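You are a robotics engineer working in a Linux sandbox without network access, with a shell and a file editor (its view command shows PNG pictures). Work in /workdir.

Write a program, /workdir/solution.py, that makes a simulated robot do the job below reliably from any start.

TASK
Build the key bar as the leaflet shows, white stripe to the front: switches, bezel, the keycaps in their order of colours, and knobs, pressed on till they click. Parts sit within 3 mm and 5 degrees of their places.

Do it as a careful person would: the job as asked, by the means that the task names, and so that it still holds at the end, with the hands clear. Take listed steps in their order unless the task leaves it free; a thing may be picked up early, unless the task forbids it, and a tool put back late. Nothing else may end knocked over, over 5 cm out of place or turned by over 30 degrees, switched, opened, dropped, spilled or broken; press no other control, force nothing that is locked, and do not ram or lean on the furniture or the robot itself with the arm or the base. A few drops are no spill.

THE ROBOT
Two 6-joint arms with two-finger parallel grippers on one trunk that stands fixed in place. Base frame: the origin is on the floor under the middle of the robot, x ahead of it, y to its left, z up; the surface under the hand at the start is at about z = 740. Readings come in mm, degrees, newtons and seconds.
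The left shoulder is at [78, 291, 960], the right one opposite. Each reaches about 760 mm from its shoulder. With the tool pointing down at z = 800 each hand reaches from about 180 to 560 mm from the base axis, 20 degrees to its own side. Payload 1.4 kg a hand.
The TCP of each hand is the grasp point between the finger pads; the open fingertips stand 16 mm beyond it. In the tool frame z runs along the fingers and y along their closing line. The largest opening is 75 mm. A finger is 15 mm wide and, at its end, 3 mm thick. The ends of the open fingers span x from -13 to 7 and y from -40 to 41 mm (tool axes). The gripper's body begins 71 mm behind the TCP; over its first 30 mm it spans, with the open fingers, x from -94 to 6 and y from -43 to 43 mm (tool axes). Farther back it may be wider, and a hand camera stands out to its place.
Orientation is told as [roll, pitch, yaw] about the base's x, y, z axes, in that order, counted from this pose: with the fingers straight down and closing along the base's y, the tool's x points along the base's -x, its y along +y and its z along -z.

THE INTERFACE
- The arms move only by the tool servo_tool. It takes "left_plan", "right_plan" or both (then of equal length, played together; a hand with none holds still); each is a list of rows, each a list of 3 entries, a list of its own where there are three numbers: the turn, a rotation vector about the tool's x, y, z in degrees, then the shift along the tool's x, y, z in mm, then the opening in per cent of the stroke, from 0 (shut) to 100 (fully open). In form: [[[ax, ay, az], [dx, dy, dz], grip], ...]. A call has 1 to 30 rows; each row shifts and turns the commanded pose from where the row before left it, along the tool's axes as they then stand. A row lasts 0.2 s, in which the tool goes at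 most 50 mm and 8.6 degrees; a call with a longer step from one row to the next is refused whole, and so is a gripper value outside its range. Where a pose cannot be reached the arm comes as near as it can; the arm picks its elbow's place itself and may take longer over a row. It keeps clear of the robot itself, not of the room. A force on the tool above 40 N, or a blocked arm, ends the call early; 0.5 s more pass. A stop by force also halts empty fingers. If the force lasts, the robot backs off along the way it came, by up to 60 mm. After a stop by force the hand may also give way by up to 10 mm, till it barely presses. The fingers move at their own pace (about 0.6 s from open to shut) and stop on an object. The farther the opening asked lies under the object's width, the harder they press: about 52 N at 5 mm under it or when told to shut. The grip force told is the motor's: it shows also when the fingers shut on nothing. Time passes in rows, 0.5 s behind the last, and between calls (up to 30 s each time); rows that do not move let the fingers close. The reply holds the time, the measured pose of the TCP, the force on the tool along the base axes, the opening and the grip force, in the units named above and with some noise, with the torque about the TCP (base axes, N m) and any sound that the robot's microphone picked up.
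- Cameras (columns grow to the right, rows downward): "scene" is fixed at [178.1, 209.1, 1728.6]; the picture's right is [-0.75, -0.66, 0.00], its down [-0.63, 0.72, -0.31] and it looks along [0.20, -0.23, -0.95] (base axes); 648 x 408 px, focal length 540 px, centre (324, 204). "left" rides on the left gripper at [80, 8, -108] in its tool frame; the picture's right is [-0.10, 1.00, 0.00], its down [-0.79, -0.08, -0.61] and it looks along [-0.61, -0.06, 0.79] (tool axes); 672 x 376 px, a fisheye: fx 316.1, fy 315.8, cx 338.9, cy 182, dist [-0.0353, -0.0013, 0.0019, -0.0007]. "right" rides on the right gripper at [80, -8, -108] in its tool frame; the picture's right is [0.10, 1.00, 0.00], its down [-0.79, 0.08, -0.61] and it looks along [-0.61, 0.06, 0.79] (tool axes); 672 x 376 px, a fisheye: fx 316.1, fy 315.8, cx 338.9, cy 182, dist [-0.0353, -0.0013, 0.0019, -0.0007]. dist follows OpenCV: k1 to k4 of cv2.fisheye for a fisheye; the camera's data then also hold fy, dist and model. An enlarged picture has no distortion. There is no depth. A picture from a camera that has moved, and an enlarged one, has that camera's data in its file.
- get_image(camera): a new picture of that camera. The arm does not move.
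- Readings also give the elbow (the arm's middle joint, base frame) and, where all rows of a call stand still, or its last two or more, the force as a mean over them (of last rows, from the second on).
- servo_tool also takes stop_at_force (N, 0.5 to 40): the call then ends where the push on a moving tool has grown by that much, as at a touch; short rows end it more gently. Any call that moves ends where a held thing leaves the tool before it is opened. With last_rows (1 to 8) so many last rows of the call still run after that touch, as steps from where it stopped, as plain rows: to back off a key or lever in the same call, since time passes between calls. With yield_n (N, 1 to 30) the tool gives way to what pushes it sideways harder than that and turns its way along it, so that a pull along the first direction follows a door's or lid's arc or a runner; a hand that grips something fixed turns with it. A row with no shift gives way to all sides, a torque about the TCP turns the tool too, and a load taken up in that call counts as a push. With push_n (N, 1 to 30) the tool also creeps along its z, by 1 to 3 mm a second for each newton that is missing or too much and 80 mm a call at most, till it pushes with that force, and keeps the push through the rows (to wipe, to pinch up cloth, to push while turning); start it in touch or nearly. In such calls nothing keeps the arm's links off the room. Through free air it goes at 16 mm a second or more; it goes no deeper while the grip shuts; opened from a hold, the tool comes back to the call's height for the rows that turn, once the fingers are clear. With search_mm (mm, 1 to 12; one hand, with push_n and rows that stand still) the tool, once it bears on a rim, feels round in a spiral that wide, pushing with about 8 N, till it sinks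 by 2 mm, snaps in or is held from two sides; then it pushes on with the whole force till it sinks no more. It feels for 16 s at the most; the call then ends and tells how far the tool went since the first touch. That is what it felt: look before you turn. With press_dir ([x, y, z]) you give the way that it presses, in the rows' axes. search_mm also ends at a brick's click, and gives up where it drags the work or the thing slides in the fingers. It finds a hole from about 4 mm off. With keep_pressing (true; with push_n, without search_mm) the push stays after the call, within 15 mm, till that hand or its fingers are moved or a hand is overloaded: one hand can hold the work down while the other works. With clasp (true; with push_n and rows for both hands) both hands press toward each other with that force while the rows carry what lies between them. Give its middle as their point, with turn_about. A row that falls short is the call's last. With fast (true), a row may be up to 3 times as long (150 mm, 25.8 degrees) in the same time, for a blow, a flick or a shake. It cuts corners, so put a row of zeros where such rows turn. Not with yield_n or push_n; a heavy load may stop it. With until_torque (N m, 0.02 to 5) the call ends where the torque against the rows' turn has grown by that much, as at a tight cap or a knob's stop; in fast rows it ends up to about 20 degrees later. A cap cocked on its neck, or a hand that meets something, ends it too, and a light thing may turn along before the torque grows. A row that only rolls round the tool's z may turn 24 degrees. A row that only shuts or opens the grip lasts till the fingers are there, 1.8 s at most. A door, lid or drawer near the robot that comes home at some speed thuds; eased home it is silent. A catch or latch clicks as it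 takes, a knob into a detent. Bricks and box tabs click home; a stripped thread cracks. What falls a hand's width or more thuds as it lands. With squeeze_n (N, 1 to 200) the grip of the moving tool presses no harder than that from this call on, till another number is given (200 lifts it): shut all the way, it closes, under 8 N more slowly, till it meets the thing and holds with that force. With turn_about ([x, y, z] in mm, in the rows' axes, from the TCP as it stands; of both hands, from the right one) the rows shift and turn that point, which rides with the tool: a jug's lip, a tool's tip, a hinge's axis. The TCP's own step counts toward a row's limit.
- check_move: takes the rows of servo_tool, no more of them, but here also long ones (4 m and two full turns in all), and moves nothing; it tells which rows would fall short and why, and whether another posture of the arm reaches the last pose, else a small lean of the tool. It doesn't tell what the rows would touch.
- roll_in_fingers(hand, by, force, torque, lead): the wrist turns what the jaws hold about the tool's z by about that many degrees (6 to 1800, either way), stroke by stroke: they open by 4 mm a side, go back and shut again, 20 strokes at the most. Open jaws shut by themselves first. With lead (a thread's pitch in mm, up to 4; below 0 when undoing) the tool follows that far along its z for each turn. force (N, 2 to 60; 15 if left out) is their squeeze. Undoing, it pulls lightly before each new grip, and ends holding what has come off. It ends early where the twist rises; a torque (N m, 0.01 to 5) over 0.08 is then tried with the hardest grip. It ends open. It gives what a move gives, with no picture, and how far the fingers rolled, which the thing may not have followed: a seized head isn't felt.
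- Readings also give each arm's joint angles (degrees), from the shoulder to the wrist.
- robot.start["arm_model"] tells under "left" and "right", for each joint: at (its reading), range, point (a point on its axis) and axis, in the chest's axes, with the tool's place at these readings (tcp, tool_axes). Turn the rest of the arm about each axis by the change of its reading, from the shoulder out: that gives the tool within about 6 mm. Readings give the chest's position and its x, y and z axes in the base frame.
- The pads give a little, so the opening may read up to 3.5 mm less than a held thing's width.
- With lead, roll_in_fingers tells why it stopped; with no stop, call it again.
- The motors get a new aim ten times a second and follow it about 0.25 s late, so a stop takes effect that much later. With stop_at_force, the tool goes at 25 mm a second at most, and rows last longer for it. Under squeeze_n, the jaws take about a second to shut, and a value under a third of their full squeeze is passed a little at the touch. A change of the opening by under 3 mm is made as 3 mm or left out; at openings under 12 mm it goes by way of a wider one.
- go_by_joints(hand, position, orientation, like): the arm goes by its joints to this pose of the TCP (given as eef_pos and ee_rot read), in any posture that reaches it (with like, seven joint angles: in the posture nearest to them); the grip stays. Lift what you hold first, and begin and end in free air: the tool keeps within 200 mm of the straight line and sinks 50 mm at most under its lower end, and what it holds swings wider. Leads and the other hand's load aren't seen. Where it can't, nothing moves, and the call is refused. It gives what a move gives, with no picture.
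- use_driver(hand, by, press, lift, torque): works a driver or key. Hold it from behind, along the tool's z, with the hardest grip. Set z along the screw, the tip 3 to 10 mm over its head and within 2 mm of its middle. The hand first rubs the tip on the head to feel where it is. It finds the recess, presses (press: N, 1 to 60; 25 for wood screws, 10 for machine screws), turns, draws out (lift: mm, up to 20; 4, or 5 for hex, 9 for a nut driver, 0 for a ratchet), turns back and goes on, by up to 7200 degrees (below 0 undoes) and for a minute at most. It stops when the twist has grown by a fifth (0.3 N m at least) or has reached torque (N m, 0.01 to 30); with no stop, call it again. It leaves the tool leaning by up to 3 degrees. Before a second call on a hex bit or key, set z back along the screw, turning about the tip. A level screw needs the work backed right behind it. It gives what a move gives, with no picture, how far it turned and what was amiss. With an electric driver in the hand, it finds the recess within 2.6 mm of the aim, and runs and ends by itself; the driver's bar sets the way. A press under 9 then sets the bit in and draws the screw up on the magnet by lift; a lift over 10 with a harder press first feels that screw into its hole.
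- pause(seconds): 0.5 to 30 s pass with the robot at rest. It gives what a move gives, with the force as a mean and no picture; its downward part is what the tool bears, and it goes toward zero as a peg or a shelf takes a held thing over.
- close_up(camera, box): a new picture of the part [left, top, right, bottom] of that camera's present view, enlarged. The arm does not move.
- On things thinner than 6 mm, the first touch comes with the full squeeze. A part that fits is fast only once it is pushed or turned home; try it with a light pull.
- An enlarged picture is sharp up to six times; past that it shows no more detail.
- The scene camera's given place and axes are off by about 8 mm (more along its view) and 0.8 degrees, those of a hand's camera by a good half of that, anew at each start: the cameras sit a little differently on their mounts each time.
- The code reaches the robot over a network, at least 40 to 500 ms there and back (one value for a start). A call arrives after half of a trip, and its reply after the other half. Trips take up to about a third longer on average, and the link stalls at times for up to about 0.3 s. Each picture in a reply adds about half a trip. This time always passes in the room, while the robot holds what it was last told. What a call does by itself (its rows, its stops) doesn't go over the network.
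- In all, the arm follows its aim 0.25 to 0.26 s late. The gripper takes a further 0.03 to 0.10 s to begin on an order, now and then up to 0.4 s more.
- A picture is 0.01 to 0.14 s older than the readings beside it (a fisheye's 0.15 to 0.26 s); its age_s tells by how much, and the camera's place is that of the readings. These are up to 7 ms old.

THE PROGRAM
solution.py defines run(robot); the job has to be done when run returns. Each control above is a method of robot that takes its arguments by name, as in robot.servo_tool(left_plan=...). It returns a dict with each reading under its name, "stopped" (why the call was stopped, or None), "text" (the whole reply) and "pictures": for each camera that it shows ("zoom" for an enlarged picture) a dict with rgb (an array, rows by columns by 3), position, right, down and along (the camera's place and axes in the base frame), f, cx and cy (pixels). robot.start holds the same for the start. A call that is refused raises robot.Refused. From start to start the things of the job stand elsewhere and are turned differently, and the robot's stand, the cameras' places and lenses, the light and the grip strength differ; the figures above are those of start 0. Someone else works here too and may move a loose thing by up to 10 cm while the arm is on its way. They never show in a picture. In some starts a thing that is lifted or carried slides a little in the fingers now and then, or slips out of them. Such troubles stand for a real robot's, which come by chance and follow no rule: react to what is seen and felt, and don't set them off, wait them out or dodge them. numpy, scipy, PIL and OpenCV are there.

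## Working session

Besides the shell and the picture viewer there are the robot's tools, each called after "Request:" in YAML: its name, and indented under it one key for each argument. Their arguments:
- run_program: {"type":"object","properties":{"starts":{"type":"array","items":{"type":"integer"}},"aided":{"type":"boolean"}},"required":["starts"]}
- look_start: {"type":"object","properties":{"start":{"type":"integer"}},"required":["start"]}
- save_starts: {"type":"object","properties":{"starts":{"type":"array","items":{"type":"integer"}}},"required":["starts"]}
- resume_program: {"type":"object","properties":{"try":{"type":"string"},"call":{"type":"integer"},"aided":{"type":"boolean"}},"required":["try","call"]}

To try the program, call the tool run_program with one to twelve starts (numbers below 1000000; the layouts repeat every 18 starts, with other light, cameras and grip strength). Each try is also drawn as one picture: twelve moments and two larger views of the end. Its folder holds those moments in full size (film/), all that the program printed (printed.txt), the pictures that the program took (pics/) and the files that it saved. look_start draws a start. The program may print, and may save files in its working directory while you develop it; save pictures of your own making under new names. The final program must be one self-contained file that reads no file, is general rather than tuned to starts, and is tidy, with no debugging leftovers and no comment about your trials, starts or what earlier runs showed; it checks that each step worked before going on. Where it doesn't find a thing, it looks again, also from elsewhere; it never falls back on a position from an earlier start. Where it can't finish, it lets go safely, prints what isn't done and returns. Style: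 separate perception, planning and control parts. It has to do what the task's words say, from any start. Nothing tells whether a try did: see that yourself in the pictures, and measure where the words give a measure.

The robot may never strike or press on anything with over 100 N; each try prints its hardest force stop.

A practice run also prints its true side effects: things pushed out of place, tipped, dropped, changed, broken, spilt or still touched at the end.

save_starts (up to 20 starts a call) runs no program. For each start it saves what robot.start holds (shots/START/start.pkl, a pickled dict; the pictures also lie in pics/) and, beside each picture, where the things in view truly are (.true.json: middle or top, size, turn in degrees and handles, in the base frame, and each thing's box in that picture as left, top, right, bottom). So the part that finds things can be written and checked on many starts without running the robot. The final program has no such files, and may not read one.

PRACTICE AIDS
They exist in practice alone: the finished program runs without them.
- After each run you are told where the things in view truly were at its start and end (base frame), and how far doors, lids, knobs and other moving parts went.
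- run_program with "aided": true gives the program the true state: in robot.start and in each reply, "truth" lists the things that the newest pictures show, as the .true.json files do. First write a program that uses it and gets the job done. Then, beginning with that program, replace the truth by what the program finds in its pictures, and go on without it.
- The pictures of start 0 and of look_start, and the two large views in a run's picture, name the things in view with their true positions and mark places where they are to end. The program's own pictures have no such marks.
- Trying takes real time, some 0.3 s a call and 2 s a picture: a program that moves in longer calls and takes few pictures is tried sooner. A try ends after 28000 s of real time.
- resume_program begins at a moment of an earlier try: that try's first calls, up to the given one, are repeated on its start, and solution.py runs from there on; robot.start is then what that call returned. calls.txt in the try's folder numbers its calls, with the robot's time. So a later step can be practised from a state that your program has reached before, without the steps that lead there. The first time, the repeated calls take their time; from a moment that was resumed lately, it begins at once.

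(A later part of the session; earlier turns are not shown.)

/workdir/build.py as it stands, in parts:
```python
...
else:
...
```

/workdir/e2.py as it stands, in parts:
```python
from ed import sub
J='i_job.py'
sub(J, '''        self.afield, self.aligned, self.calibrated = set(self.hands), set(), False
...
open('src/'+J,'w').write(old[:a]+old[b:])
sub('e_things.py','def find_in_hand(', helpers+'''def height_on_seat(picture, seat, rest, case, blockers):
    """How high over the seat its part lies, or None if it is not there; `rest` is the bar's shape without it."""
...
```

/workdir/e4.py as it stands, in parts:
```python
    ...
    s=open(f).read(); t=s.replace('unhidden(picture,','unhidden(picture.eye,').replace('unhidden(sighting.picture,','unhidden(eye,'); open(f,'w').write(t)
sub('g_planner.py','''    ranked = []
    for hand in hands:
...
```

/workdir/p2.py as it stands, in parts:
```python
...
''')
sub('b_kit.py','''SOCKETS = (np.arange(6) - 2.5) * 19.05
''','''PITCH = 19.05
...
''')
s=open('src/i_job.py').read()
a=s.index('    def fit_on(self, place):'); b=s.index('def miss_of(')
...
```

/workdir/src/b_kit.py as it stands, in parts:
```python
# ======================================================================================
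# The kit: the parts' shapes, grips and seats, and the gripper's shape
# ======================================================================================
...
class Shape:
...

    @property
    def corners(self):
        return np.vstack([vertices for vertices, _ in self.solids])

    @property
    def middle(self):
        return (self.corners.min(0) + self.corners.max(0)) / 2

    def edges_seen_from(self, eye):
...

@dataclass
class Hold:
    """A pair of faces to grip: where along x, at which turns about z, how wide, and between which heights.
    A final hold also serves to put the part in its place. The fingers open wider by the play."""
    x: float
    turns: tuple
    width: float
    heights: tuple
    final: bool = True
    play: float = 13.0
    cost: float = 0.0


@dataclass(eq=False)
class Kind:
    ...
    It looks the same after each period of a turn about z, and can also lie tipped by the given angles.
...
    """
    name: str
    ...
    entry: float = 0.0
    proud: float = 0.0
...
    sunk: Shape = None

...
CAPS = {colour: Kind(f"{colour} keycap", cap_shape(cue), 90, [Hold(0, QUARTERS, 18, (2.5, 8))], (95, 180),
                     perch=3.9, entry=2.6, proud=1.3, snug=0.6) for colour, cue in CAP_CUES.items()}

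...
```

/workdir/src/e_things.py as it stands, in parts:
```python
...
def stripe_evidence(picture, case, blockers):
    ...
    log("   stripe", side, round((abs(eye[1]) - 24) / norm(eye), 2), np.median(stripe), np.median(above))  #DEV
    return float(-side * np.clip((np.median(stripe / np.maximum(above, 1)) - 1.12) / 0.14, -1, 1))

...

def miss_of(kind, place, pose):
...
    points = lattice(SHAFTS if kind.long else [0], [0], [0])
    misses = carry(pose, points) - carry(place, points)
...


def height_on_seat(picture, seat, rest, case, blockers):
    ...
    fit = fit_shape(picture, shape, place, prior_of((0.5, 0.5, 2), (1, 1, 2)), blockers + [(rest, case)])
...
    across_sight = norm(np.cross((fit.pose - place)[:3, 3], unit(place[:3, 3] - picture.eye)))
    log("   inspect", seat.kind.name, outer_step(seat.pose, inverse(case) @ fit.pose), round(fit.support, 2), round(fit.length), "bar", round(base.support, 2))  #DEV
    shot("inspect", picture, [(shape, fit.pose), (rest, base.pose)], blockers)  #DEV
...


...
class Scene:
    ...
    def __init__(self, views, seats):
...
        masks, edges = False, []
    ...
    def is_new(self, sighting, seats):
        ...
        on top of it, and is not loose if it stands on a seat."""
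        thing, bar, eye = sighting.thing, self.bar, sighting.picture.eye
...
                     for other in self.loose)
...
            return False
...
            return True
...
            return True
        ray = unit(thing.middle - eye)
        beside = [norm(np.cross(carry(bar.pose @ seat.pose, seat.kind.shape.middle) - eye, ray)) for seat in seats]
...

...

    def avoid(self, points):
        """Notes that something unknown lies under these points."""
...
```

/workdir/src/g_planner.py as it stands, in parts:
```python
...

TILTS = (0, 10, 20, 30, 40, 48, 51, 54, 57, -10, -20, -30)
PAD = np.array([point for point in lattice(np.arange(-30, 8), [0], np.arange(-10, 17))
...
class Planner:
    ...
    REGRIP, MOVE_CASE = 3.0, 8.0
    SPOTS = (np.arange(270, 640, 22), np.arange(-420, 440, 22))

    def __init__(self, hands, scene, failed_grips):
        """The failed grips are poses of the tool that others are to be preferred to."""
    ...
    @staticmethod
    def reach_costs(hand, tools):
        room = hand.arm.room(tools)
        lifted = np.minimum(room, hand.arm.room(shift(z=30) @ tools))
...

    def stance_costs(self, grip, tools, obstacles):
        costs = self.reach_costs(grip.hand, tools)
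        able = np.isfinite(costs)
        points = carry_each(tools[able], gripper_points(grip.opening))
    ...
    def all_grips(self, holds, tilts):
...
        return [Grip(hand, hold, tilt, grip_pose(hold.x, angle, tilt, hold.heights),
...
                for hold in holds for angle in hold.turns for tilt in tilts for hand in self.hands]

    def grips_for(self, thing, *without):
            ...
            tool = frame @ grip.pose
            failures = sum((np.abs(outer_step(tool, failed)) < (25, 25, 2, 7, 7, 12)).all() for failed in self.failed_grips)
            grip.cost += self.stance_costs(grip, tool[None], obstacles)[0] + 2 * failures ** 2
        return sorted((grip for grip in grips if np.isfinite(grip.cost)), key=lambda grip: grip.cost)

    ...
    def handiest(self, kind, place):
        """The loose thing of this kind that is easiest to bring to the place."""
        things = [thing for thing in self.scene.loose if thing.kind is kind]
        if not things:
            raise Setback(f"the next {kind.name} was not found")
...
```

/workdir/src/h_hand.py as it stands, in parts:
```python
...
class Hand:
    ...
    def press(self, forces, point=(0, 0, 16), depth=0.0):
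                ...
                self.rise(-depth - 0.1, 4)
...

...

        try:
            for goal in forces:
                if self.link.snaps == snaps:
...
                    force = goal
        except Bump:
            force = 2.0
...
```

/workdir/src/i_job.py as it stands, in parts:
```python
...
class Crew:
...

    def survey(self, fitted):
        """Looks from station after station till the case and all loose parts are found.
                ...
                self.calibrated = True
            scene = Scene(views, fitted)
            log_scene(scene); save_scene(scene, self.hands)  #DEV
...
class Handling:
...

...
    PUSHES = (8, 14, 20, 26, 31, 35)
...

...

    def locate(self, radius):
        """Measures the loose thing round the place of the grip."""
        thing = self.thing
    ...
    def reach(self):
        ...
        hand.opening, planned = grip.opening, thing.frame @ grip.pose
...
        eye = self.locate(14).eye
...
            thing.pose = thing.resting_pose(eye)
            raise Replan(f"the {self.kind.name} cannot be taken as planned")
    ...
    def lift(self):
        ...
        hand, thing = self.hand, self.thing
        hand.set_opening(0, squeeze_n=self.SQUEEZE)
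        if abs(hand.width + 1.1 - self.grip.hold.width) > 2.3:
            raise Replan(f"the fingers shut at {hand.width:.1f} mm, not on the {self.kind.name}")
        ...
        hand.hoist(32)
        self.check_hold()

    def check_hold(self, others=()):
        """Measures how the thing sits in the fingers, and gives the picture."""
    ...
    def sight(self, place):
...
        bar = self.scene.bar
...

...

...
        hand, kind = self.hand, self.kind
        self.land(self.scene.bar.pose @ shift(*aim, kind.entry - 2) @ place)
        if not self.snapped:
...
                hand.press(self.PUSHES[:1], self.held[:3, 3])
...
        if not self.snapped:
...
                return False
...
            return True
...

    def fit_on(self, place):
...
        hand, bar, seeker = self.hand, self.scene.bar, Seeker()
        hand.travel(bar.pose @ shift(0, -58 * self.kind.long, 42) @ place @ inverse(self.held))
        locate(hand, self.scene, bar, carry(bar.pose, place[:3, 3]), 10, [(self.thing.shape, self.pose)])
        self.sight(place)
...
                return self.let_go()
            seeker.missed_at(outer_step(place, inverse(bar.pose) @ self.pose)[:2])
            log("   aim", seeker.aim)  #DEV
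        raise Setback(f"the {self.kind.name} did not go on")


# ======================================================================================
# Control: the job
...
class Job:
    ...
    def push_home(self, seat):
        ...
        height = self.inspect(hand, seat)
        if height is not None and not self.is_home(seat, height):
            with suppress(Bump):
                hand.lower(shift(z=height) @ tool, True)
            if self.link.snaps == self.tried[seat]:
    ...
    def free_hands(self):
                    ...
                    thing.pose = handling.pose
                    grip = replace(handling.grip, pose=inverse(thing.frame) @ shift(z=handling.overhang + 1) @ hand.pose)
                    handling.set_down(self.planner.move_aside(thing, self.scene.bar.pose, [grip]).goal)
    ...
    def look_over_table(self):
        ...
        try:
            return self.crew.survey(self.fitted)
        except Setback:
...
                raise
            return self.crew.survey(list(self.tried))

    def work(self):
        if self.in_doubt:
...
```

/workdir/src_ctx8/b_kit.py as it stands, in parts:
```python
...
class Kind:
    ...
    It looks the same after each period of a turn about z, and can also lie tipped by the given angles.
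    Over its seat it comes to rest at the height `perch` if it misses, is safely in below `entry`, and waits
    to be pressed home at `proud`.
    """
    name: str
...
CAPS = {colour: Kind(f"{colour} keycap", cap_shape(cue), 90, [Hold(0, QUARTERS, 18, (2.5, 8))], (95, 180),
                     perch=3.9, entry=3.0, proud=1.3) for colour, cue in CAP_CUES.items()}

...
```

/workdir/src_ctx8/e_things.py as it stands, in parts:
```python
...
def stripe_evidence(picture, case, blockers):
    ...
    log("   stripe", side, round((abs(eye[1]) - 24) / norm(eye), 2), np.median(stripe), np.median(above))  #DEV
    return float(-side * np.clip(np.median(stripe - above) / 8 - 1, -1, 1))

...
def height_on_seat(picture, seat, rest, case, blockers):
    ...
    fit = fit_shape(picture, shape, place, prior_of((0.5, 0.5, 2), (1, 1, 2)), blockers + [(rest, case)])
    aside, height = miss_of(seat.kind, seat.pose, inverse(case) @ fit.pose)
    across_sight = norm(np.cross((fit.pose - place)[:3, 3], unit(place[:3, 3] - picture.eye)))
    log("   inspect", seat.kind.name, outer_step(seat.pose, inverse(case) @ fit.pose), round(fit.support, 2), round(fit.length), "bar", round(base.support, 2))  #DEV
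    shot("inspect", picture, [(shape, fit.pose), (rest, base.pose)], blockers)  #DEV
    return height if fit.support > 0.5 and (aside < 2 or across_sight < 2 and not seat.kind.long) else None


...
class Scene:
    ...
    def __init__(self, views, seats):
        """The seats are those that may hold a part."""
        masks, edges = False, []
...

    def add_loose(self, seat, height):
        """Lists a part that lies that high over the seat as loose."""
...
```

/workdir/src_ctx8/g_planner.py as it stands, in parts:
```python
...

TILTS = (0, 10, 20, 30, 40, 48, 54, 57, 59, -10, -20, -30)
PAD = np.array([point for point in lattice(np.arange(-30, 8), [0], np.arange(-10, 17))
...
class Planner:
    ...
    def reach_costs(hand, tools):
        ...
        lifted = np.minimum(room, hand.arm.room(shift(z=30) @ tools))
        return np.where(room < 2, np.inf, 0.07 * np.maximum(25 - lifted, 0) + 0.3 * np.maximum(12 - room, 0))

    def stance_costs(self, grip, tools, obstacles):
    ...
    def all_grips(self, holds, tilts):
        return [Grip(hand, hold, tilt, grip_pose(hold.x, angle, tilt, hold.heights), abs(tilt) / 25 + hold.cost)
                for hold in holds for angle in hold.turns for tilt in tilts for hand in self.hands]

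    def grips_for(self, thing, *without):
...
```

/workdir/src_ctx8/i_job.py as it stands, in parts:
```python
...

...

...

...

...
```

View /workdir/view/b.png

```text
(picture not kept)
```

```bash
cd /workdir && cp -r src src_ctx8 && cat ed.py && cat > e1.py <<'EOF'
from ed import sub
# 1. entry gate
sub('b_kit.py','''    Over its seat it comes to rest at the height `perch` if it misses, is safely in below `entry`, and waits
    to be pressed home at `proud`.
''','''    Over its seat it comes to rest at the height `perch` if it misses, is safely in below `entry` and within
    `snug` of the bar's midline, and waits to be pressed home at `proud`.
''')
sub('b_kit.py','''    proud: float = 0.0
''','''    proud: float = 0.0
    snug: float = 2.2
''')
sub('b_kit.py','perch=3.9, entry=3.0, proud=1.3)','perch=3.9, entry=2.6, proud=1.3, snug=0.6)')
sub('e_things.py','''def miss_of(kind, place, pose):
    """How far a part at this pose is beside and above its place, at the worst."""
    points = lattice(SHAFTS if kind.long else [0], [0], [0])
    misses = carry(pose, points) - carry(place, points)
    return np.linalg.norm(misses[:, :2], axis=1).max(), misses[:, 2].max()
''','''@dataclass
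class Miss:
    """How far a part is from its place on the bar: level in all, across the bar, and above."""
    aside: float
    across: float
    height: float


def miss_of(kind, place, pose):
    """The miss of a part at this pose in the bar's frame; of a long one, at its worse end."""
    points = lattice(SHAFTS if kind.long else [0], [0], [0])
    misses = carry(pose, points) - carry(place, points)
    return Miss(np.linalg.norm(misses[:, :2], axis=1).max(), np.abs(misses[:, 1]).max(), misses[:, 2].max())
''')
sub('e_things.py','''    aside, height = miss_of(seat.kind, seat.pose, inverse(case) @ fit.pose)
''','''    miss = miss_of(seat.kind, seat.pose, inverse(case) @ fit.pose)
''')
sub('e_things.py','''    return height if fit.support > 0.5 and (aside < 2 or across_sight < 2 and not seat.kind.long) else None
''','''    return miss.height if fit.support > 0.5 and (miss.aside < 2 or across_sight < 2 and not seat.kind.long) else None
''')
s=open('src/i_job.py').read()
a=s.index('    def try_at(self, place, aim):'); b=s.index('# ======================================================================================\n# Control: the job')
s=s[:a]+'''    def is_in(self, miss, doubt):
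        return miss.aside < 2.2 and miss.across < self.kind.snug + doubt and miss.height < self.kind.entry

    def try_at(self, place, aim, doubt):
        """Lands the part that far beside its place and presses it if it is in; tells whether it may be let go.
        One that rests on the lead-in is first helped down by a light push."""
        hand, kind = self.hand, self.kind
        self.land(self.scene.bar.pose @ shift(*aim, kind.entry - 2) @ place)
        if not self.snapped:
            miss = self.sight(place)
            if miss.aside < 1.8 and miss.height < kind.perch - 0.2 and not self.is_in(miss, doubt):
                hand.press(self.PUSHES[:1], self.held[:3, 3])
                miss = miss if self.snapped else self.sight(place)
        if not self.snapped:
            miss = self.feel_distance(place, miss.height)
            if not self.is_in(miss, doubt):
                return False
            hand.press(self.PUSHES[:1] if kind is BEZEL else self.PUSHES, self.held[:3, 3], miss.height - kind.proud)
        if self.snapped:
            return True
        miss = self.sight(place)
        return miss.height < kind.proud + 1.2 if kind is BEZEL else self.is_in(miss, 0.0)

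    def fit_on(self, place):
        """Lands the part on its place in the bar's frame till it is in, and lets it go."""
        hand, bar, seeker = self.hand, self.scene.bar, Seeker()
        hand.travel(bar.pose @ shift(0, -58 * self.kind.long, 42) @ place @ inverse(self.held))
        locate(hand, self.scene, bar, carry(bar.pose, place[:3, 3]), 10, [(self.thing.shape, self.pose)])
        self.sight(place)
        for landing in range(self.LANDINGS):
            if self.overhang > self.kind.entry - 0.6:
                raise Replan(f"the {self.kind.name} has slid too far up between the fingers")
            if self.try_at(place, seeker.aim, 0.08 * landing):
                return self.let_go()
            seeker.missed_at(outer_step(place, inverse(bar.pose) @ self.pose)[:2])
            log("   aim", seeker.aim)  #DEV
        raise Setback(f"the {self.kind.name} did not go on")


'''+s[b:]
open('src/i_job.py','w').write(s)
sub('i_job.py','LANDINGS = 18','LANDINGS = 12')
sub('i_job.py','''    def locate(self, radius):
        """Measures the loose thing''','''    @property
    def overhang(self):
        """How far the fingertips reach below the held thing."""
        lowest = carry(self.hand.pose, gripper_points(self.hand.width))[:, 2].min()
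        return max(carry(self.pose, self.thing.shape.corners)[:, 2].min() - lowest, 0.0)

    def locate(self, radius):
        """Measures the loose thing''')
sub('i_job.py','''        """How far the held part is beside and above its place on the bar."""''','''        """Measures the held part and the bar in one picture, and gives the miss."""''')
# 2. squeeze
sub('i_job.py','squeeze_n=45 if self.kind.long else 30)','squeeze_n=self.SQUEEZE)')
sub('i_job.py','''    PUSHES = (8,''','''    SQUEEZE = 46
    PUSHES = (8,''')
sub('i_job.py','hand.width + 0.8 - self.grip.hold.width','hand.width + 1.1 - self.grip.hold.width')
# 3. press
s=open('src/h_hand.py').read()
a=s.index('        joints = self.joints\n        per_newton = self.arm.yielding')
s=s[:a]+'''        start = self.pose

        def aims(pushes, share):
            joints = self.arm.joints_for(shift(z=share * np.clip(self.pose[2, 3] - start[2, 3], -7, 0)) @ start)
            return [joints + self.arm.yielding(joints, -push * UP, point) for push in pushes]

        try:
            for goal in forces:
                if self.link.snaps == snaps:
                    self.play(aims((force / 2 + goal / 2, goal, goal), 1.0))
                    force = goal
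        except Bump:
            force = 2.0
        self.play(aims((force / 2, 1.0), 0.5))
'''
open('src/h_hand.py','w').write(s)
# 4. setting down with fingertips below the part
sub('i_job.py','''        self.check_hold()
        for allowed in''','''        self.check_hold()
        goal = shift(z=self.overhang) @ goal
        for allowed in''')
sub('i_job.py','pose=inverse(thing.frame) @ hand.pose)','pose=inverse(thing.frame) @ shift(z=handling.overhang + 1) @ hand.pose)')
# 5. stripe
sub('e_things.py','np.clip(np.median(stripe - above) / 8 - 1, -1, 1))','np.clip((np.median(stripe / np.maximum(above, 1)) - 1.12) / 0.14, -1, 1))')
# 6. only fitted seats hide a part
sub('i_job.py','def survey(self, fitted, tried):','def survey(self, fitted):')
sub('i_job.py','Scene(views, tried)','Scene(views, fitted)')
sub('i_job.py','''        tried = list(self.tried)
        try:
            return self.crew.survey(self.fitted, tried)
        except Setback:
            if len(tried) == len(self.fitted):
                raise
            return self.crew.survey(tried, tried)
''','''        try:
            return self.crew.survey(self.fitted)
        except Setback:
            if len(self.tried) == len(self.fitted):
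                raise
            return self.crew.survey(list(self.tried))
''')
sub('e_things.py','"""The seats are those that may hold a part."""','"""The seats are those that hold their parts."""')
s=open('src/e_things.py').read()
a=s.index('        thing, bar, eye = sighting.thing, self.bar, sighting.picture.eye'); b=s.index('        ray = unit(thing.middle - eye)')
s=s[:a]+'''        thing, bar, eye = sighting.thing, self.bar, sighting.picture.eye
        wanted = any(seat.kind is thing.kind for seat in SEATS if seat not in seats)
        listed = any(other.kind is thing.kind not in (SWITCH, KNOB) or norm(other.middle[:2] - thing.middle[:2]) < 15
                     for other in self.loose)
        if listed or not wanted:
            return False
        if bar is None or bar.propped:
            return True
        if thing.support < bar.pose[2, 3] - 6 and unhidden(eye, thing.middle[None], [(bar.shape, bar.pose)])[0]:
            return True
'''+s[b:]
a=s.index('    def add_loose(self'); b=s.index('    def avoid(self')
s=s[:a]+'''    def note_seat(self, seat, height=None):
        """Notes that no part lies loose on the seat or, with a height, that its part does, that high over it."""
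        place, shape = self.bar.pose @ seat.pose, seat.kind.sunk or seat.kind.shape
        self.loose = [thing for thing in self.loose if thing.kind is not seat.kind
                      or norm((thing.middle - carry(place, shape.middle))[:2]) > 12]
        if height is not None:
            pose = shift(z=max(height, 0)) @ place
            self.loose.append(Thing(seat.kind, shape, pose, carry(pose, shape.corners)[:, 2].min()))

'''+s[b:]
open('src/e_things.py','w').write(s)
sub('i_job.py','''        if height is not None and not self.is_home(seat, height):
            self.scene.add_loose(seat, height)
''','''        if height is not None:
            self.scene.note_seat(seat, None if self.is_home(seat, height) else height)
''')
# 7. far things
sub('i_job.py','''        hand.travel(shift(z=32) @ planned)
        eye = self.locate(14).eye
        change = outer_step(planned, thing.frame @ grip.pose)
        if norm(change[:2]) > 11 or abs(change[5]) > 15 or hand.arm.room(thing.frame @ grip.pose) < -1:
''','''        hand.travel(shift(z=max(32, 0.9 * grip.tilt)) @ planned)
        eye = self.locate(14).eye
        if abs(outer_step(planned, thing.frame @ grip.pose)[5]) > 15 or hand.arm.room(thing.frame @ grip.pose) < -8:
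''')
sub('g_planner.py','''        return np.where(room < 2, np.inf, 0.07 * np.maximum(25 - lifted, 0) + 0.3 * np.maximum(12 - room, 0))
''','''        costs = 0.07 * np.maximum(25 - lifted, 0) + 0.3 * np.maximum(12 - room, 0)
        return costs + np.select([room < -5, room < 2], [np.inf, 15 - room], 0)
''')
sub('g_planner.py','''        return [Grip(hand, hold, tilt, grip_pose(hold.x, angle, tilt, hold.heights), abs(tilt) / 25 + hold.cost)
                for hold in holds for angle in hold.turns for tilt in tilts for hand in self.hands]
''','''        """Steep tilts cost most, since they bring the camera close to the table."""
        return [Grip(hand, hold, tilt, grip_pose(hold.x, angle, tilt, hold.heights),
                     hold.cost + abs(tilt) / 25 + max(tilt - 48, 0) / 2)
                for hold in holds for angle in hold.turns for tilt in tilts for hand in self.hands]
''')
sub('g_planner.py','48, 54, 57, 59, -10','48, 51, 54, 57, -10')
EOF
python3 e1.py && python3 build.py
```

```text
def sub(path, old, new):
    path='/workdir/src/'+path; s=open(path).read()
    assert s.count(old)==1, (s.count(old), old[:80])
    open(path,'w').write(s.replace(old,new))
2413 lines
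```

```bash
cd /workdir && cat > e2.py <<'EOF'
from ed import sub
sub('g_planner.py','''    def reach_costs(hand, tools):
        room = hand.arm.room(tools)
''','''    def reach_costs(hand, tools, stretch=0.0):
        """A pose may be that much out of easy reach, at a high price."""
        room = hand.arm.room(tools)
''')
sub('g_planner.py','np.select([room < -5, room < 2]','np.select([room < 2 - stretch, room < 2]')
sub('g_planner.py','''    def stance_costs(self, grip, tools, obstacles):
        costs = self.reach_costs(grip.hand, tools)
''','''    def stance_costs(self, grip, tools, obstacles, stretch=0.0):
        costs = self.reach_costs(grip.hand, tools, stretch)
''')
sub('g_planner.py','''            failures = sum((np.abs(outer_step(tool, failed)) < (25, 25, 2, 7, 7, 12)).all() for failed in self.failed_grips)
            grip.cost += self.stance_costs(grip, tool[None], obstacles)[0] + 2 * failures ** 2
''','''            failures = sum((np.abs(outer_step(tool, failed)) < self.ALIKE).all() for failed in self.failed_grips)
            grip.cost += self.stance_costs(grip, tool[None], obstacles, 8)[0] + 2 * failures ** 2
''')
sub('g_planner.py','''    SPOTS = (np.arange(270, 640, 22), np.arange(-420, 440, 22))
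''','''    SPOTS = (np.arange(270, 640, 22), np.arange(-420, 440, 22))
    ALIKE = (25, 25, 2, 7, 4, 12)
''')
sub('g_planner.py','''        """The loose thing of this kind that is easiest to bring to the place."""
        things = [thing for thing in self.scene.loose if thing.kind is kind]
''','''        """The loose thing of this kind that is easiest to bring to the place; one on top of the bar goes first."""
        things = [thing for thing in self.scene.loose if thing.kind is kind]
        things = [thing for thing in things if thing.support > HOLDER + 2] or things
''')
EOF
python3 e2.py && cat > x_bezel.py <<'EOF'
_lc=log_call
def log_call(name,a,r):
    _lc(name,a,r)
    if name=='close_up' and r.get('truth'):
        for t in r['truth']:
            if 'bezel' in t['name']: log('   TRUTH',t['name'],t.get('centre'),t.get('yaw'))
def run(robot):
    job=Job(robot)
    for attempt in range(3):
        try:
            if job.in_doubt:
                job.scene=job.look_over_table(); job.planner=Planner(job.crew.hands,job.scene,job.failed_grips)
            bezel=[t for t in job.scene.loose if t.kind is BEZEL][0]
            log('SEAT 6')
            move=job.planner.move_for(bezel,shift(400,0,760)@turn(z=-90),3)
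            job.take(bezel,move.grip).set_down(move.goal)
            log('DONE'); break
        except Setback as e:
            log('SETBACK',e); job.in_doubt=not isinstance(e,Replan); job.free_hands()
EOF
python3 build.py x_bezel.py
```

```text
2436 lines
```

Request:
run_program:
  starts: [9,27,45,12,30]
  aided: true

```text
start 9: the program ran to its end; ended at 275 s after 161 calls; force stops 0; side effects: none; picture: runs/039_start9/film.png
truly, at the start (base frame, mm): key bar case middle [688.0, -256.0, 758.0], turned 92.0 degrees; wooden bezel middle [737.0, 25.0, 756.0], turned -96.0 degrees; key switch middle [496.0, 60.0, 755.0], turned -82.0 degrees; key switch middle [501.0, 24.0, 755.0], turned -82.0 degrees; key switch middle [473.0, -6.0, 748.0], turned 79.0 degrees; key switch middle [533.0, 65.0, 755.0], turned -82.0 degrees; key switch middle [538.0, 30.0, 755.0], turned -82.0 degrees; key switch middle [543.0, -6.0, 755.0], turned -82.0 degrees; red keycap middle [379.0, -248.0, 746.0], turned -87.0 degrees; orange keycap middle [445.0, -280.0, 746.0], turned -118.0 degrees; yellow keycap middle [482.0, -112.0, 746.0], turned -80.0 degrees; green keycap middle [519.0, -204.0, 746.0], turned 99.0 degrees; blue keycap middle [415.0, -88.0, 746.0], turned -75.0 degrees; white keycap middle [453.0, -217.0, 746.0], turned -67.0 degrees; black volume knob middle [582.0, -230.0, 748.0], turned -125.0 degrees; black volume knob middle [582.0, -294.0, 748.0], turned -63.0 degrees
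truly, at the end (base frame, mm): key bar case middle [688.0, -256.0, 758.0], turned 92.0 degrees; wooden bezel middle [737.0, 25.0, 756.0], turned -96.0 degrees; key switch middle [496.0, 60.0, 755.0], turned -82.0 degrees; key switch middle [501.0, 24.0, 755.0], turned -82.0 degrees; key switch middle [473.0, -6.0, 748.0], turned 79.0 degrees; key switch middle [533.0, 65.0, 755.0], turned -82.0 degrees; key switch middle [538.0, 30.0, 755.0], turned -82.0 degrees; key switch middle [543.0, -6.0, 755.0], turned -82.0 degrees; red keycap middle [379.0, -248.0, 746.0], turned -87.0 degrees; orange keycap middle [445.0, -280.0, 746.0], turned -118.0 degrees; yellow keycap middle [482.0, -112.0, 746.0], turned -80.0 degrees; green keycap middle [519.0, -204.0, 746.0], turned 99.0 degrees; blue keycap middle [415.0, -88.0, 746.0], turned -75.0 degrees; white keycap middle [453.0, -217.0, 746.0], turned -67.0 degrees; black volume knob middle [582.0, -230.0, 748.0], turned -125.0 degrees; black volume knob middle [582.0, -294.0, 748.0], turned -63.0 degrees

start 27: the program ran to its end; ended at 270 s after 208 calls; force stops 0; side effects: none; picture: runs/039_start27/film.png
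truly, at the start (base frame, mm): key bar case middle [688.0, -256.0, 758.0], turned 92.0 degrees; wooden bezel middle [737.0, 25.0, 756.0], turned -96.0 degrees; key switch middle [496.0, 60.0, 755.0], turned -82.0 degrees; key switch middle [501.0, 24.0, 755.0], turned -82.0 degrees; key switch middle [473.0, -6.0, 748.0], turned 79.0 degrees; key switch middle [533.0, 65.0, 755.0], turned -82.0 degrees; key switch middle [538.0, 30.0, 755.0], turned -82.0 degrees; key switch middle [543.0, -6.0, 755.0], turned -82.0 degrees; red keycap middle [379.0, -248.0, 746.0], turned -87.0 degrees; orange keycap middle [445.0, -280.0, 746.0], turned -118.0 degrees; yellow keycap middle [482.0, -112.0, 746.0], turned -80.0 degrees; green keycap middle [519.0, -204.0, 746.0], turned 99.0 degrees; blue keycap middle [415.0, -88.0, 746.0], turned -75.0 degrees; white keycap middle [453.0, -217.0, 746.0], turned -67.0 degrees; black volume knob middle [582.0, -230.0, 748.0], turned -125.0 degrees; black volume knob middle [582.0, -294.0, 748.0], turned -63.0 degrees
truly, at the end (base frame, mm): key bar case middle [688.0, -256.0, 758.0], turned 92.0 degrees; wooden bezel middle [737.0, 25.0, 756.0], turned -96.0 degrees; key switch middle [496.0, 60.0, 755.0], turned -82.0 degrees; key switch middle [501.0, 24.0, 755.0], turned -82.0 degrees; key switch middle [473.0, -6.0, 748.0], turned 79.0 degrees; key switch middle [533.0, 65.0, 755.0], turned -82.0 degrees; key switch middle [538.0, 30.0, 755.0], turned -82.0 degrees; key switch middle [543.0, -6.0, 755.0], turned -82.0 degrees; red keycap middle [379.0, -248.0, 746.0], turned -87.0 degrees; orange keycap middle [445.0, -280.0, 746.0], turned -118.0 degrees; yellow keycap middle [482.0, -112.0, 746.0], turned -80.0 degrees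; green keycap middle [519.0, -204.0, 746.0], turned 99.0 degrees; blue keycap middle [415.0, -88.0, 746.0], turned -75.0 degrees; white keycap middle [453.0, -217.0, 746.0], turned -67.0 degrees; black volume knob middle [582.0, -230.0, 748.0], turned -125.0 degrees; black volume knob middle [582.0, -294.0, 748.0], turned -63.0 degrees

start 45: the program ran to its end; ended at 331 s after 219 calls; force stops 0; side effects: none; picture: runs/039_start45/film.png
truly, at the start (base frame, mm): key bar case middle [688.0, -256.0, 758.0], turned 92.0 degrees; wooden bezel middle [737.0, 25.0, 756.0], turned -96.0 degrees; key switch middle [496.0, 60.0, 755.0], turned -82.0 degrees; key switch middle [501.0, 24.0, 755.0], turned -82.0 degrees; key switch middle [473.0, -6.0, 748.0], turned 79.0 degrees; key switch middle [533.0, 65.0, 755.0], turned -82.0 degrees; key switch middle [538.0, 30.0, 755.0], turned -82.0 degrees; key switch middle [543.0, -6.0, 755.0], turned -82.0 degrees; red keycap middle [379.0, -248.0, 746.0], turned -87.0 degrees; orange keycap middle [445.0, -280.0, 746.0], turned -118.0 degrees; yellow keycap middle [482.0, -112.0, 746.0], turned -80.0 degrees; green keycap middle [519.0, -204.0, 746.0], turned 99.0 degrees; blue keycap middle [415.0, -88.0, 746.0], turned -75.0 degrees; white keycap middle [453.0, -217.0, 746.0], turned -67.0 degrees; black volume knob middle [582.0, -230.0, 748.0], turned -125.0 degrees; black volume knob middle [582.0, -294.0, 748.0], turned -63.0 degrees
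truly, at the end (base frame, mm): key bar case middle [688.0, -256.0, 758.0], turned 92.0 degrees; wooden bezel middle [737.0, 25.0, 756.0], turned -96.0 degrees; key switch middle [496.0, 60.0, 755.0], turned -82.0 degrees; key switch middle [501.0, 24.0, 755.0], turned -82.0 degrees; key switch middle [473.0, -6.0, 748.0], turned 79.0 degrees; key switch middle [533.0, 65.0, 755.0], turned -82.0 degrees; key switch middle [538.0, 30.0, 755.0], turned -82.0 degrees; key switch middle [543.0, -6.0, 755.0], turned -82.0 degrees; red keycap middle [379.0, -248.0, 746.0], turned -87.0 degrees; orange keycap middle [445.0, -280.0, 746.0], turned -118.0 degrees; yellow keycap middle [482.0, -112.0, 746.0], turned -80.0 degrees; green keycap middle [519.0, -204.0, 746.0], turned 99.0 degrees; blue keycap middle [415.0, -88.0, 746.0], turned -75.0 degrees; white keycap middle [453.0, -217.0, 746.0], turned -67.0 degrees; black volume knob middle [582.0, -230.0, 748.0], turned -125.0 degrees; black volume knob middle [582.0, -294.0, 748.0], turned -63.0 degrees

start 12: the program ran to its end; ended at 99 s after 103 calls; force stops 0; side effects: none; picture: runs/039_start12/film.png
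truly, at the start (base frame, mm): key bar case middle [499.0, -40.0, 758.0], turned 49.0 degrees; wooden bezel middle [675.0, 41.0, 756.0], turned -95.0 degrees; key switch middle [450.0, 158.0, 755.0], turned -74.0 degrees; key switch middle [459.0, 123.0, 755.0], turned -74.0 degrees; key switch middle [469.0, 89.0, 755.0], turned -74.0 degrees; key switch middle [486.0, 168.0, 755.0], turned -74.0 degrees; key switch middle [496.0, 134.0, 755.0], turned -74.0 degrees; key switch middle [506.0, 99.0, 755.0], turned -74.0 degrees; red keycap middle [464.0, -170.0, 746.0], turned 127.0 degrees; orange keycap middle [630.0, -210.0, 746.0], turned 120.0 degrees; yellow keycap middle [627.0, -261.0, 746.0], turned -102.0 degrees; green keycap middle [616.0, -319.0, 746.0], turned -92.0 degrees; blue keycap middle [537.0, -280.0, 746.0], turned -108.0 degrees; white keycap middle [496.0, -292.0, 746.0], turned -52.0 degrees; black volume knob middle [586.0, -257.0, 748.0], turned -84.0 degrees; black volume knob middle [507.0, -180.0, 748.0], turned -88.0 degrees
truly, at the end (base frame, mm): key bar case middle [499.0, -40.0, 758.0], turned 49.0 degrees; wooden bezel middle [387.0, 53.0, 743.0], turned -91.0 degrees; key switch middle [450.0, 158.0, 755.0], turned -74.0 degrees; key switch middle [459.0, 123.0, 755.0], turned -74.0 degrees; key switch middle [469.0, 89.0, 755.0], turned -74.0 degrees; key switch middle [486.0, 168.0, 755.0], turned -74.0 degrees; key switch middle [496.0, 134.0, 755.0], turned -74.0 degrees; key switch middle [506.0, 99.0, 755.0], turned -74.0 degrees; red keycap middle [464.0, -170.0, 746.0], turned 127.0 degrees; orange keycap middle [630.0, -210.0, 746.0], turned 120.0 degrees; yellow keycap middle [627.0, -261.0, 746.0], turned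 -102.0 degrees; green keycap middle [616.0, -319.0, 746.0], turned -92.0 degrees; blue keycap middle [537.0, -280.0, 746.0], turned -108.0 degrees; white keycap middle [496.0, -292.0, 746.0], turned -52.0 degrees; black volume knob middle [586.0, -257.0, 748.0], turned -84.0 degrees; black volume knob middle [507.0, -180.0, 748.0], turned -88.0 degrees

start 30: the program ran to its end; ended at 104 s after 105 calls; force stops 0; side effects: none; picture: runs/039_start30/film.png
truly, at the start (base frame, mm): key bar case middle [499.0, -40.0, 758.0], turned 49.0 degrees; wooden bezel middle [675.0, 41.0, 756.0], turned -95.0 degrees; key switch middle [450.0, 158.0, 755.0], turned -74.0 degrees; key switch middle [459.0, 123.0, 755.0], turned -74.0 degrees; key switch middle [469.0, 89.0, 755.0], turned -74.0 degrees; key switch middle [486.0, 168.0, 755.0], turned -74.0 degrees; key switch middle [496.0, 134.0, 755.0], turned -74.0 degrees; key switch middle [506.0, 99.0, 755.0], turned -74.0 degrees; red keycap middle [464.0, -170.0, 746.0], turned 127.0 degrees; orange keycap middle [630.0, -210.0, 746.0], turned 120.0 degrees; yellow keycap middle [627.0, -261.0, 746.0], turned -102.0 degrees; green keycap middle [616.0, -319.0, 746.0], turned -92.0 degrees; blue keycap middle [537.0, -280.0, 746.0], turned -108.0 degrees; white keycap middle [496.0, -292.0, 746.0], turned -52.0 degrees; black volume knob middle [586.0, -257.0, 748.0], turned -84.0 degrees; black volume knob middle [507.0, -180.0, 748.0], turned -88.0 degrees
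truly, at the end (base frame, mm): key bar case middle [499.0, -40.0, 758.0], turned 49.0 degrees; wooden bezel middle [390.0, 52.0, 743.0], turned -89.0 degrees; key switch middle [450.0, 158.0, 755.0], turned -74.0 degrees; key switch middle [459.0, 123.0, 755.0], turned -74.0 degrees; key switch middle [469.0, 89.0, 755.0], turned -74.0 degrees; key switch middle [486.0, 168.0, 755.0], turned -74.0 degrees; key switch middle [496.0, 134.0, 755.0], turned -74.0 degrees; key switch middle [506.0, 99.0, 755.0], turned -74.0 degrees; red keycap middle [464.0, -170.0, 746.0], turned 127.0 degrees; orange keycap middle [630.0, -210.0, 746.0], turned 120.0 degrees; yellow keycap middle [627.0, -261.0, 746.0], turned -102.0 degrees; green keycap middle [616.0, -319.0, 746.0], turned -92.0 degrees; blue keycap middle [537.0, -280.0, 746.0], turned -108.0 degrees; white keycap middle [496.0, -292.0, 746.0], turned -52.0 degrees; black volume knob middle [586.0, -257.0, 748.0], turned -84.0 degrees; black volume knob middle [507.0, -180.0, 748.0], turned -88.0 degrees
```

```bash
cd /workdir && for s in 9 27 45; do echo == $s; ./lg.sh runs/039_start$s | sed -n '/^SEAT 6/,$p' | uniq | head -48; done
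```

```text
== 9
SEAT 6
TAKE bezel [735.96 18.75 752.6 ] yaw -96.1 left x -80.3 tilt 57 joints [19.24 85.72 30.62 8.36 101. 7.16]
 TRUTH wooden bezel [737.0, 25.0, 756.0] -96.0
 located bezel [15.71 -11.02 0.09 -0.92 0.49 -0.65] 0.61 356
SETBACK the bezel cannot be taken as planned
SEAT 6
SETBACK no way was found to move the bezel
 TRUTH wooden bezel [737.0, 25.0, 756.0] -96.0
SEAT 6
TAKE bezel [737.22 18.2 752.6 ] yaw -96.3 left x -80.3 tilt 57 joints [19.21 86.93 28.13 9.61 100.82 7.03]
 TRUTH wooden bezel [737.0, 25.0, 756.0] -96.0
 located bezel [-3. 6.66 6.31 -0.23 -0.24 2.05] 0.34 195
SETBACK the bezel is not where it was
== 27
SEAT 6
TAKE bezel [738.01 17.66 752.6 ] yaw -95.7 left x -80.3 tilt 57 joints [19.34 87.51 26.69 10.66 101.45 7.4 ]
 TRUTH wooden bezel [737.0, 25.0, 756.0] -96.0
 located bezel [-0.35 -4.14 5.39 0.18 0.36 3. ] 0.38 218
SETBACK the bezel is not where it was
 TRUTH wooden bezel [737.0, 25.0, 756.0] -96.0
SEAT 6
TAKE bezel [737.84 19.24 752.6 ] yaw -96.2 left x -80.3 tilt 57 joints [19.08 87.22 27.3 10.26 100.83 6.97]
 TRUTH wooden bezel [737.0, 25.0, 756.0] -96.0
 located bezel [4.07 -5.93 1.7 -0.37 -1.34 2.53] 0.36 214
SETBACK the bezel is not where it was
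 TRUTH wooden bezel [737.0, 25.0, 756.0] -96.0
SEAT 6
TAKE bezel [740.2 18.16 752.6 ] yaw -95.7 left x -80.3 tilt 57 joints [19.24 88.88 23.86 12.12 101.41 7.37]
 TRUTH wooden bezel [737.0, 25.0, 756.0] -96.0
 located bezel [0. 0. 0. 0. 0. 0.] 0.0 0
SETBACK the bezel is not where it was
== 45
SEAT 6
TAKE bezel [736.39 11.57 752.6 ] yaw -96.1 left x -80.3 tilt 57 joints [19.89 88.3 25.6 11.08 101.57 7.53]
 TRUTH wooden bezel [737.0, 25.0, 756.0] -96.0
 located bezel [-7.5 -4.06 4.07 -1.09 -0.81 -0.39] 0.47 276
SETBACK the bezel is not where it was
 TRUTH wooden bezel [737.0, 25.0, 756.0] -96.0
SEAT 6
TAKE bezel [737.81 5.93 752.6 ] yaw -96.4 left x -80.3 tilt 57 joints [20.29 89.13 23.87 12. 101.65 7.6 ]
 TRUTH wooden bezel [737.0, 25.0, 756.0] -96.0
 located bezel [12.98 -7.1 -1.47 0.16 1.49 2.93] 0.32 213
SETBACK the bezel is not where it was
 TRUTH wooden bezel [737.0, 25.0, 756.0] -96.0
SEAT 6
TAKE bezel [738.44 11.23 752.6 ] yaw -96.2 left x -80.3 tilt 57 joints [19.84 89.14 23.87 11.96 101.48 7.46]
 TRUTH wooden bezel [737.0, 25.0, 756.0] -96.0
 located bezel [11.91 -15.71 -0.68 -0.08 1.11 2.28] 0.35 210
SETBACK the bezel is not where it was
```

```bash
cd /workdir && for s in 12 30; do echo == $s; ./lg.sh runs/039_start$s | sed -n '/^SEAT 6/,$p' | uniq | head -30; done
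```

```text
== 12
SEAT 6
TAKE bezel [670.12 32.55 752.6 ] yaw -95.2 left x -80.3 tilt 48 joints [19.43 67.67 60.71 5.87 100.49 9.65]
 TRUTH wooden bezel [675.0, 41.0, 756.0] -95.0
 located bezel [-2.23 -2.16 2.84 -0.22 -0.69 0.42] 0.7 416
 TRUTH wooden bezel [675.0, 41.0, 756.0] -95.0
 located bezel [-2.32 -0.74 0.01 -0.09 0.25 0.17] 0.8 446
 pick miss [2.7 2.71 4.51 -0.15 0.03 -0.75]
 TRUTH wooden bezel [675.0, 41.0, 756.0] -95.0
 located bezel [-0.15 1.49 0.29 0.11 0.22 0.92] 0.72 380
 pick miss [0.88 -1.37 0.42 -0.18 0.22 -0.71]
 hoist short 13.8
 TRUTH wooden bezel [670.0, 41.0, 771.0] -95.0
 held [0.11 -0.02 0.09 0.55 0.13 0.05] 0.88 422 
 TRUTH wooden bezel [387.0, 54.0, 769.0] -91.0
 held [-0.01 -0.03 0.11 0.5 0.09 0.07] 0.78 369 
 TRUTH wooden bezel [387.0, 53.0, 743.0] -91.0
 held [0.09 -0.01 0.18 0.67 0.15 0.32] 0.87 410 
 set down [-0.45 1.11 0.25 -0.12 -0.15 0.36] 7.7
 touch down [-0.45 1.11 0.25 -0.12 -0.15 0.36] 7.7
 TRUTH wooden bezel [387.0, 53.0, 743.0] -91.0
 located bezel [2.87 -0.34 2.9 -0.18 -0.54 -0.92] 0.98 593
DONE
== 30
SEAT 6
TAKE bezel [667.07 32.01 752.6 ] yaw -95.5 left x -80.3 tilt 48 joints [19.58 66.85 62.03 4.96 100.18 9.85]
 TRUTH wooden bezel [675.0, 41.0, 756.0] -95.0
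 located bezel [-0.23 -1.33 3.59 -0.02 -0.7 0.2 ] 0.68 400
 TRUTH wooden bezel [675.0, 41.0, 756.0] -95.0
 located bezel [-2.13 1.44 0.84 -0.14 0.22 0.06] 0.87 473
 pick miss [3.13 -1.32 3.47 -0.43 -0.09 -0.14]
 TRUTH wooden bezel [675.0, 41.0, 756.0] -95.0
 located bezel [-1.76 -0.04 0.75 0.02 0.3 -0.07] 0.86 460
 pick miss [2.51 -0.44 3.27 -0.58 -0.38 -0.13]
 TRUTH wooden bezel [674.0, 41.0, 756.0] -95.0
 located bezel [-2.21 -0.85 1.08 -0. 0.03 0.36] 0.86 447
 pick miss [4.03 0.2 0.42 -0.65 -0.57 -0.46]
 hoist short 12.4
 TRUTH wooden bezel [670.0, 42.0, 773.0] -95.0
 held [0.21 2.28 -1.92 0.22 0.59 -0.05] 0.89 450 SLID
 TRUTH wooden bezel [387.0, 54.0, 766.0] -89.0
 held [0.01 -0.02 0.05 -0.01 0.01 0.15] 0.73 370 
 TRUTH wooden bezel [390.0, 52.0, 743.0] -89.0
 held [0.02 -0.03 0.01 -0.67 0.19 0.36] 0.85 416 
 set down [0.11 0.88 0.41 -0.05 0.18 0.79] 8.6
 touch down [0.11 0.88 0.41 -0.05 0.18 0.79] 8.6
 TRUTH wooden bezel [390.0, 52.0, 743.0] -89.0
 located bezel [2.5 -0.98 3.17 -0.02 -0.28 -0.28] 0.97 599
DONE
```

```bash
cd /workdir && python3 mont.py view/b.png 3 0.7 $(ls runs/039_start9/*_locate.jpg) $(ls runs/039_start27/*_locate.jpg) $(ls runs/039_start45/*_locate.jpg | head -3) $(ls runs/039_start12/*_locate.jpg | head -1); ls runs/039_start{9,27,45,12}/*_locate.pkl
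```

```text
runs/039_start27/096_locate.pkl
runs/039_start27/147_locate.pkl
runs/039_start27/197_locate.pkl
runs/039_start45/106_locate.pkl
runs/039_start45/160_locate.pkl
runs/039_start45/210_locate.pkl
runs/039_start9/112_locate.pkl
runs/039_start9/168_locate.pklls: cannot access 'runs/039_start12/*_locate.pkl': No such file or directory
```

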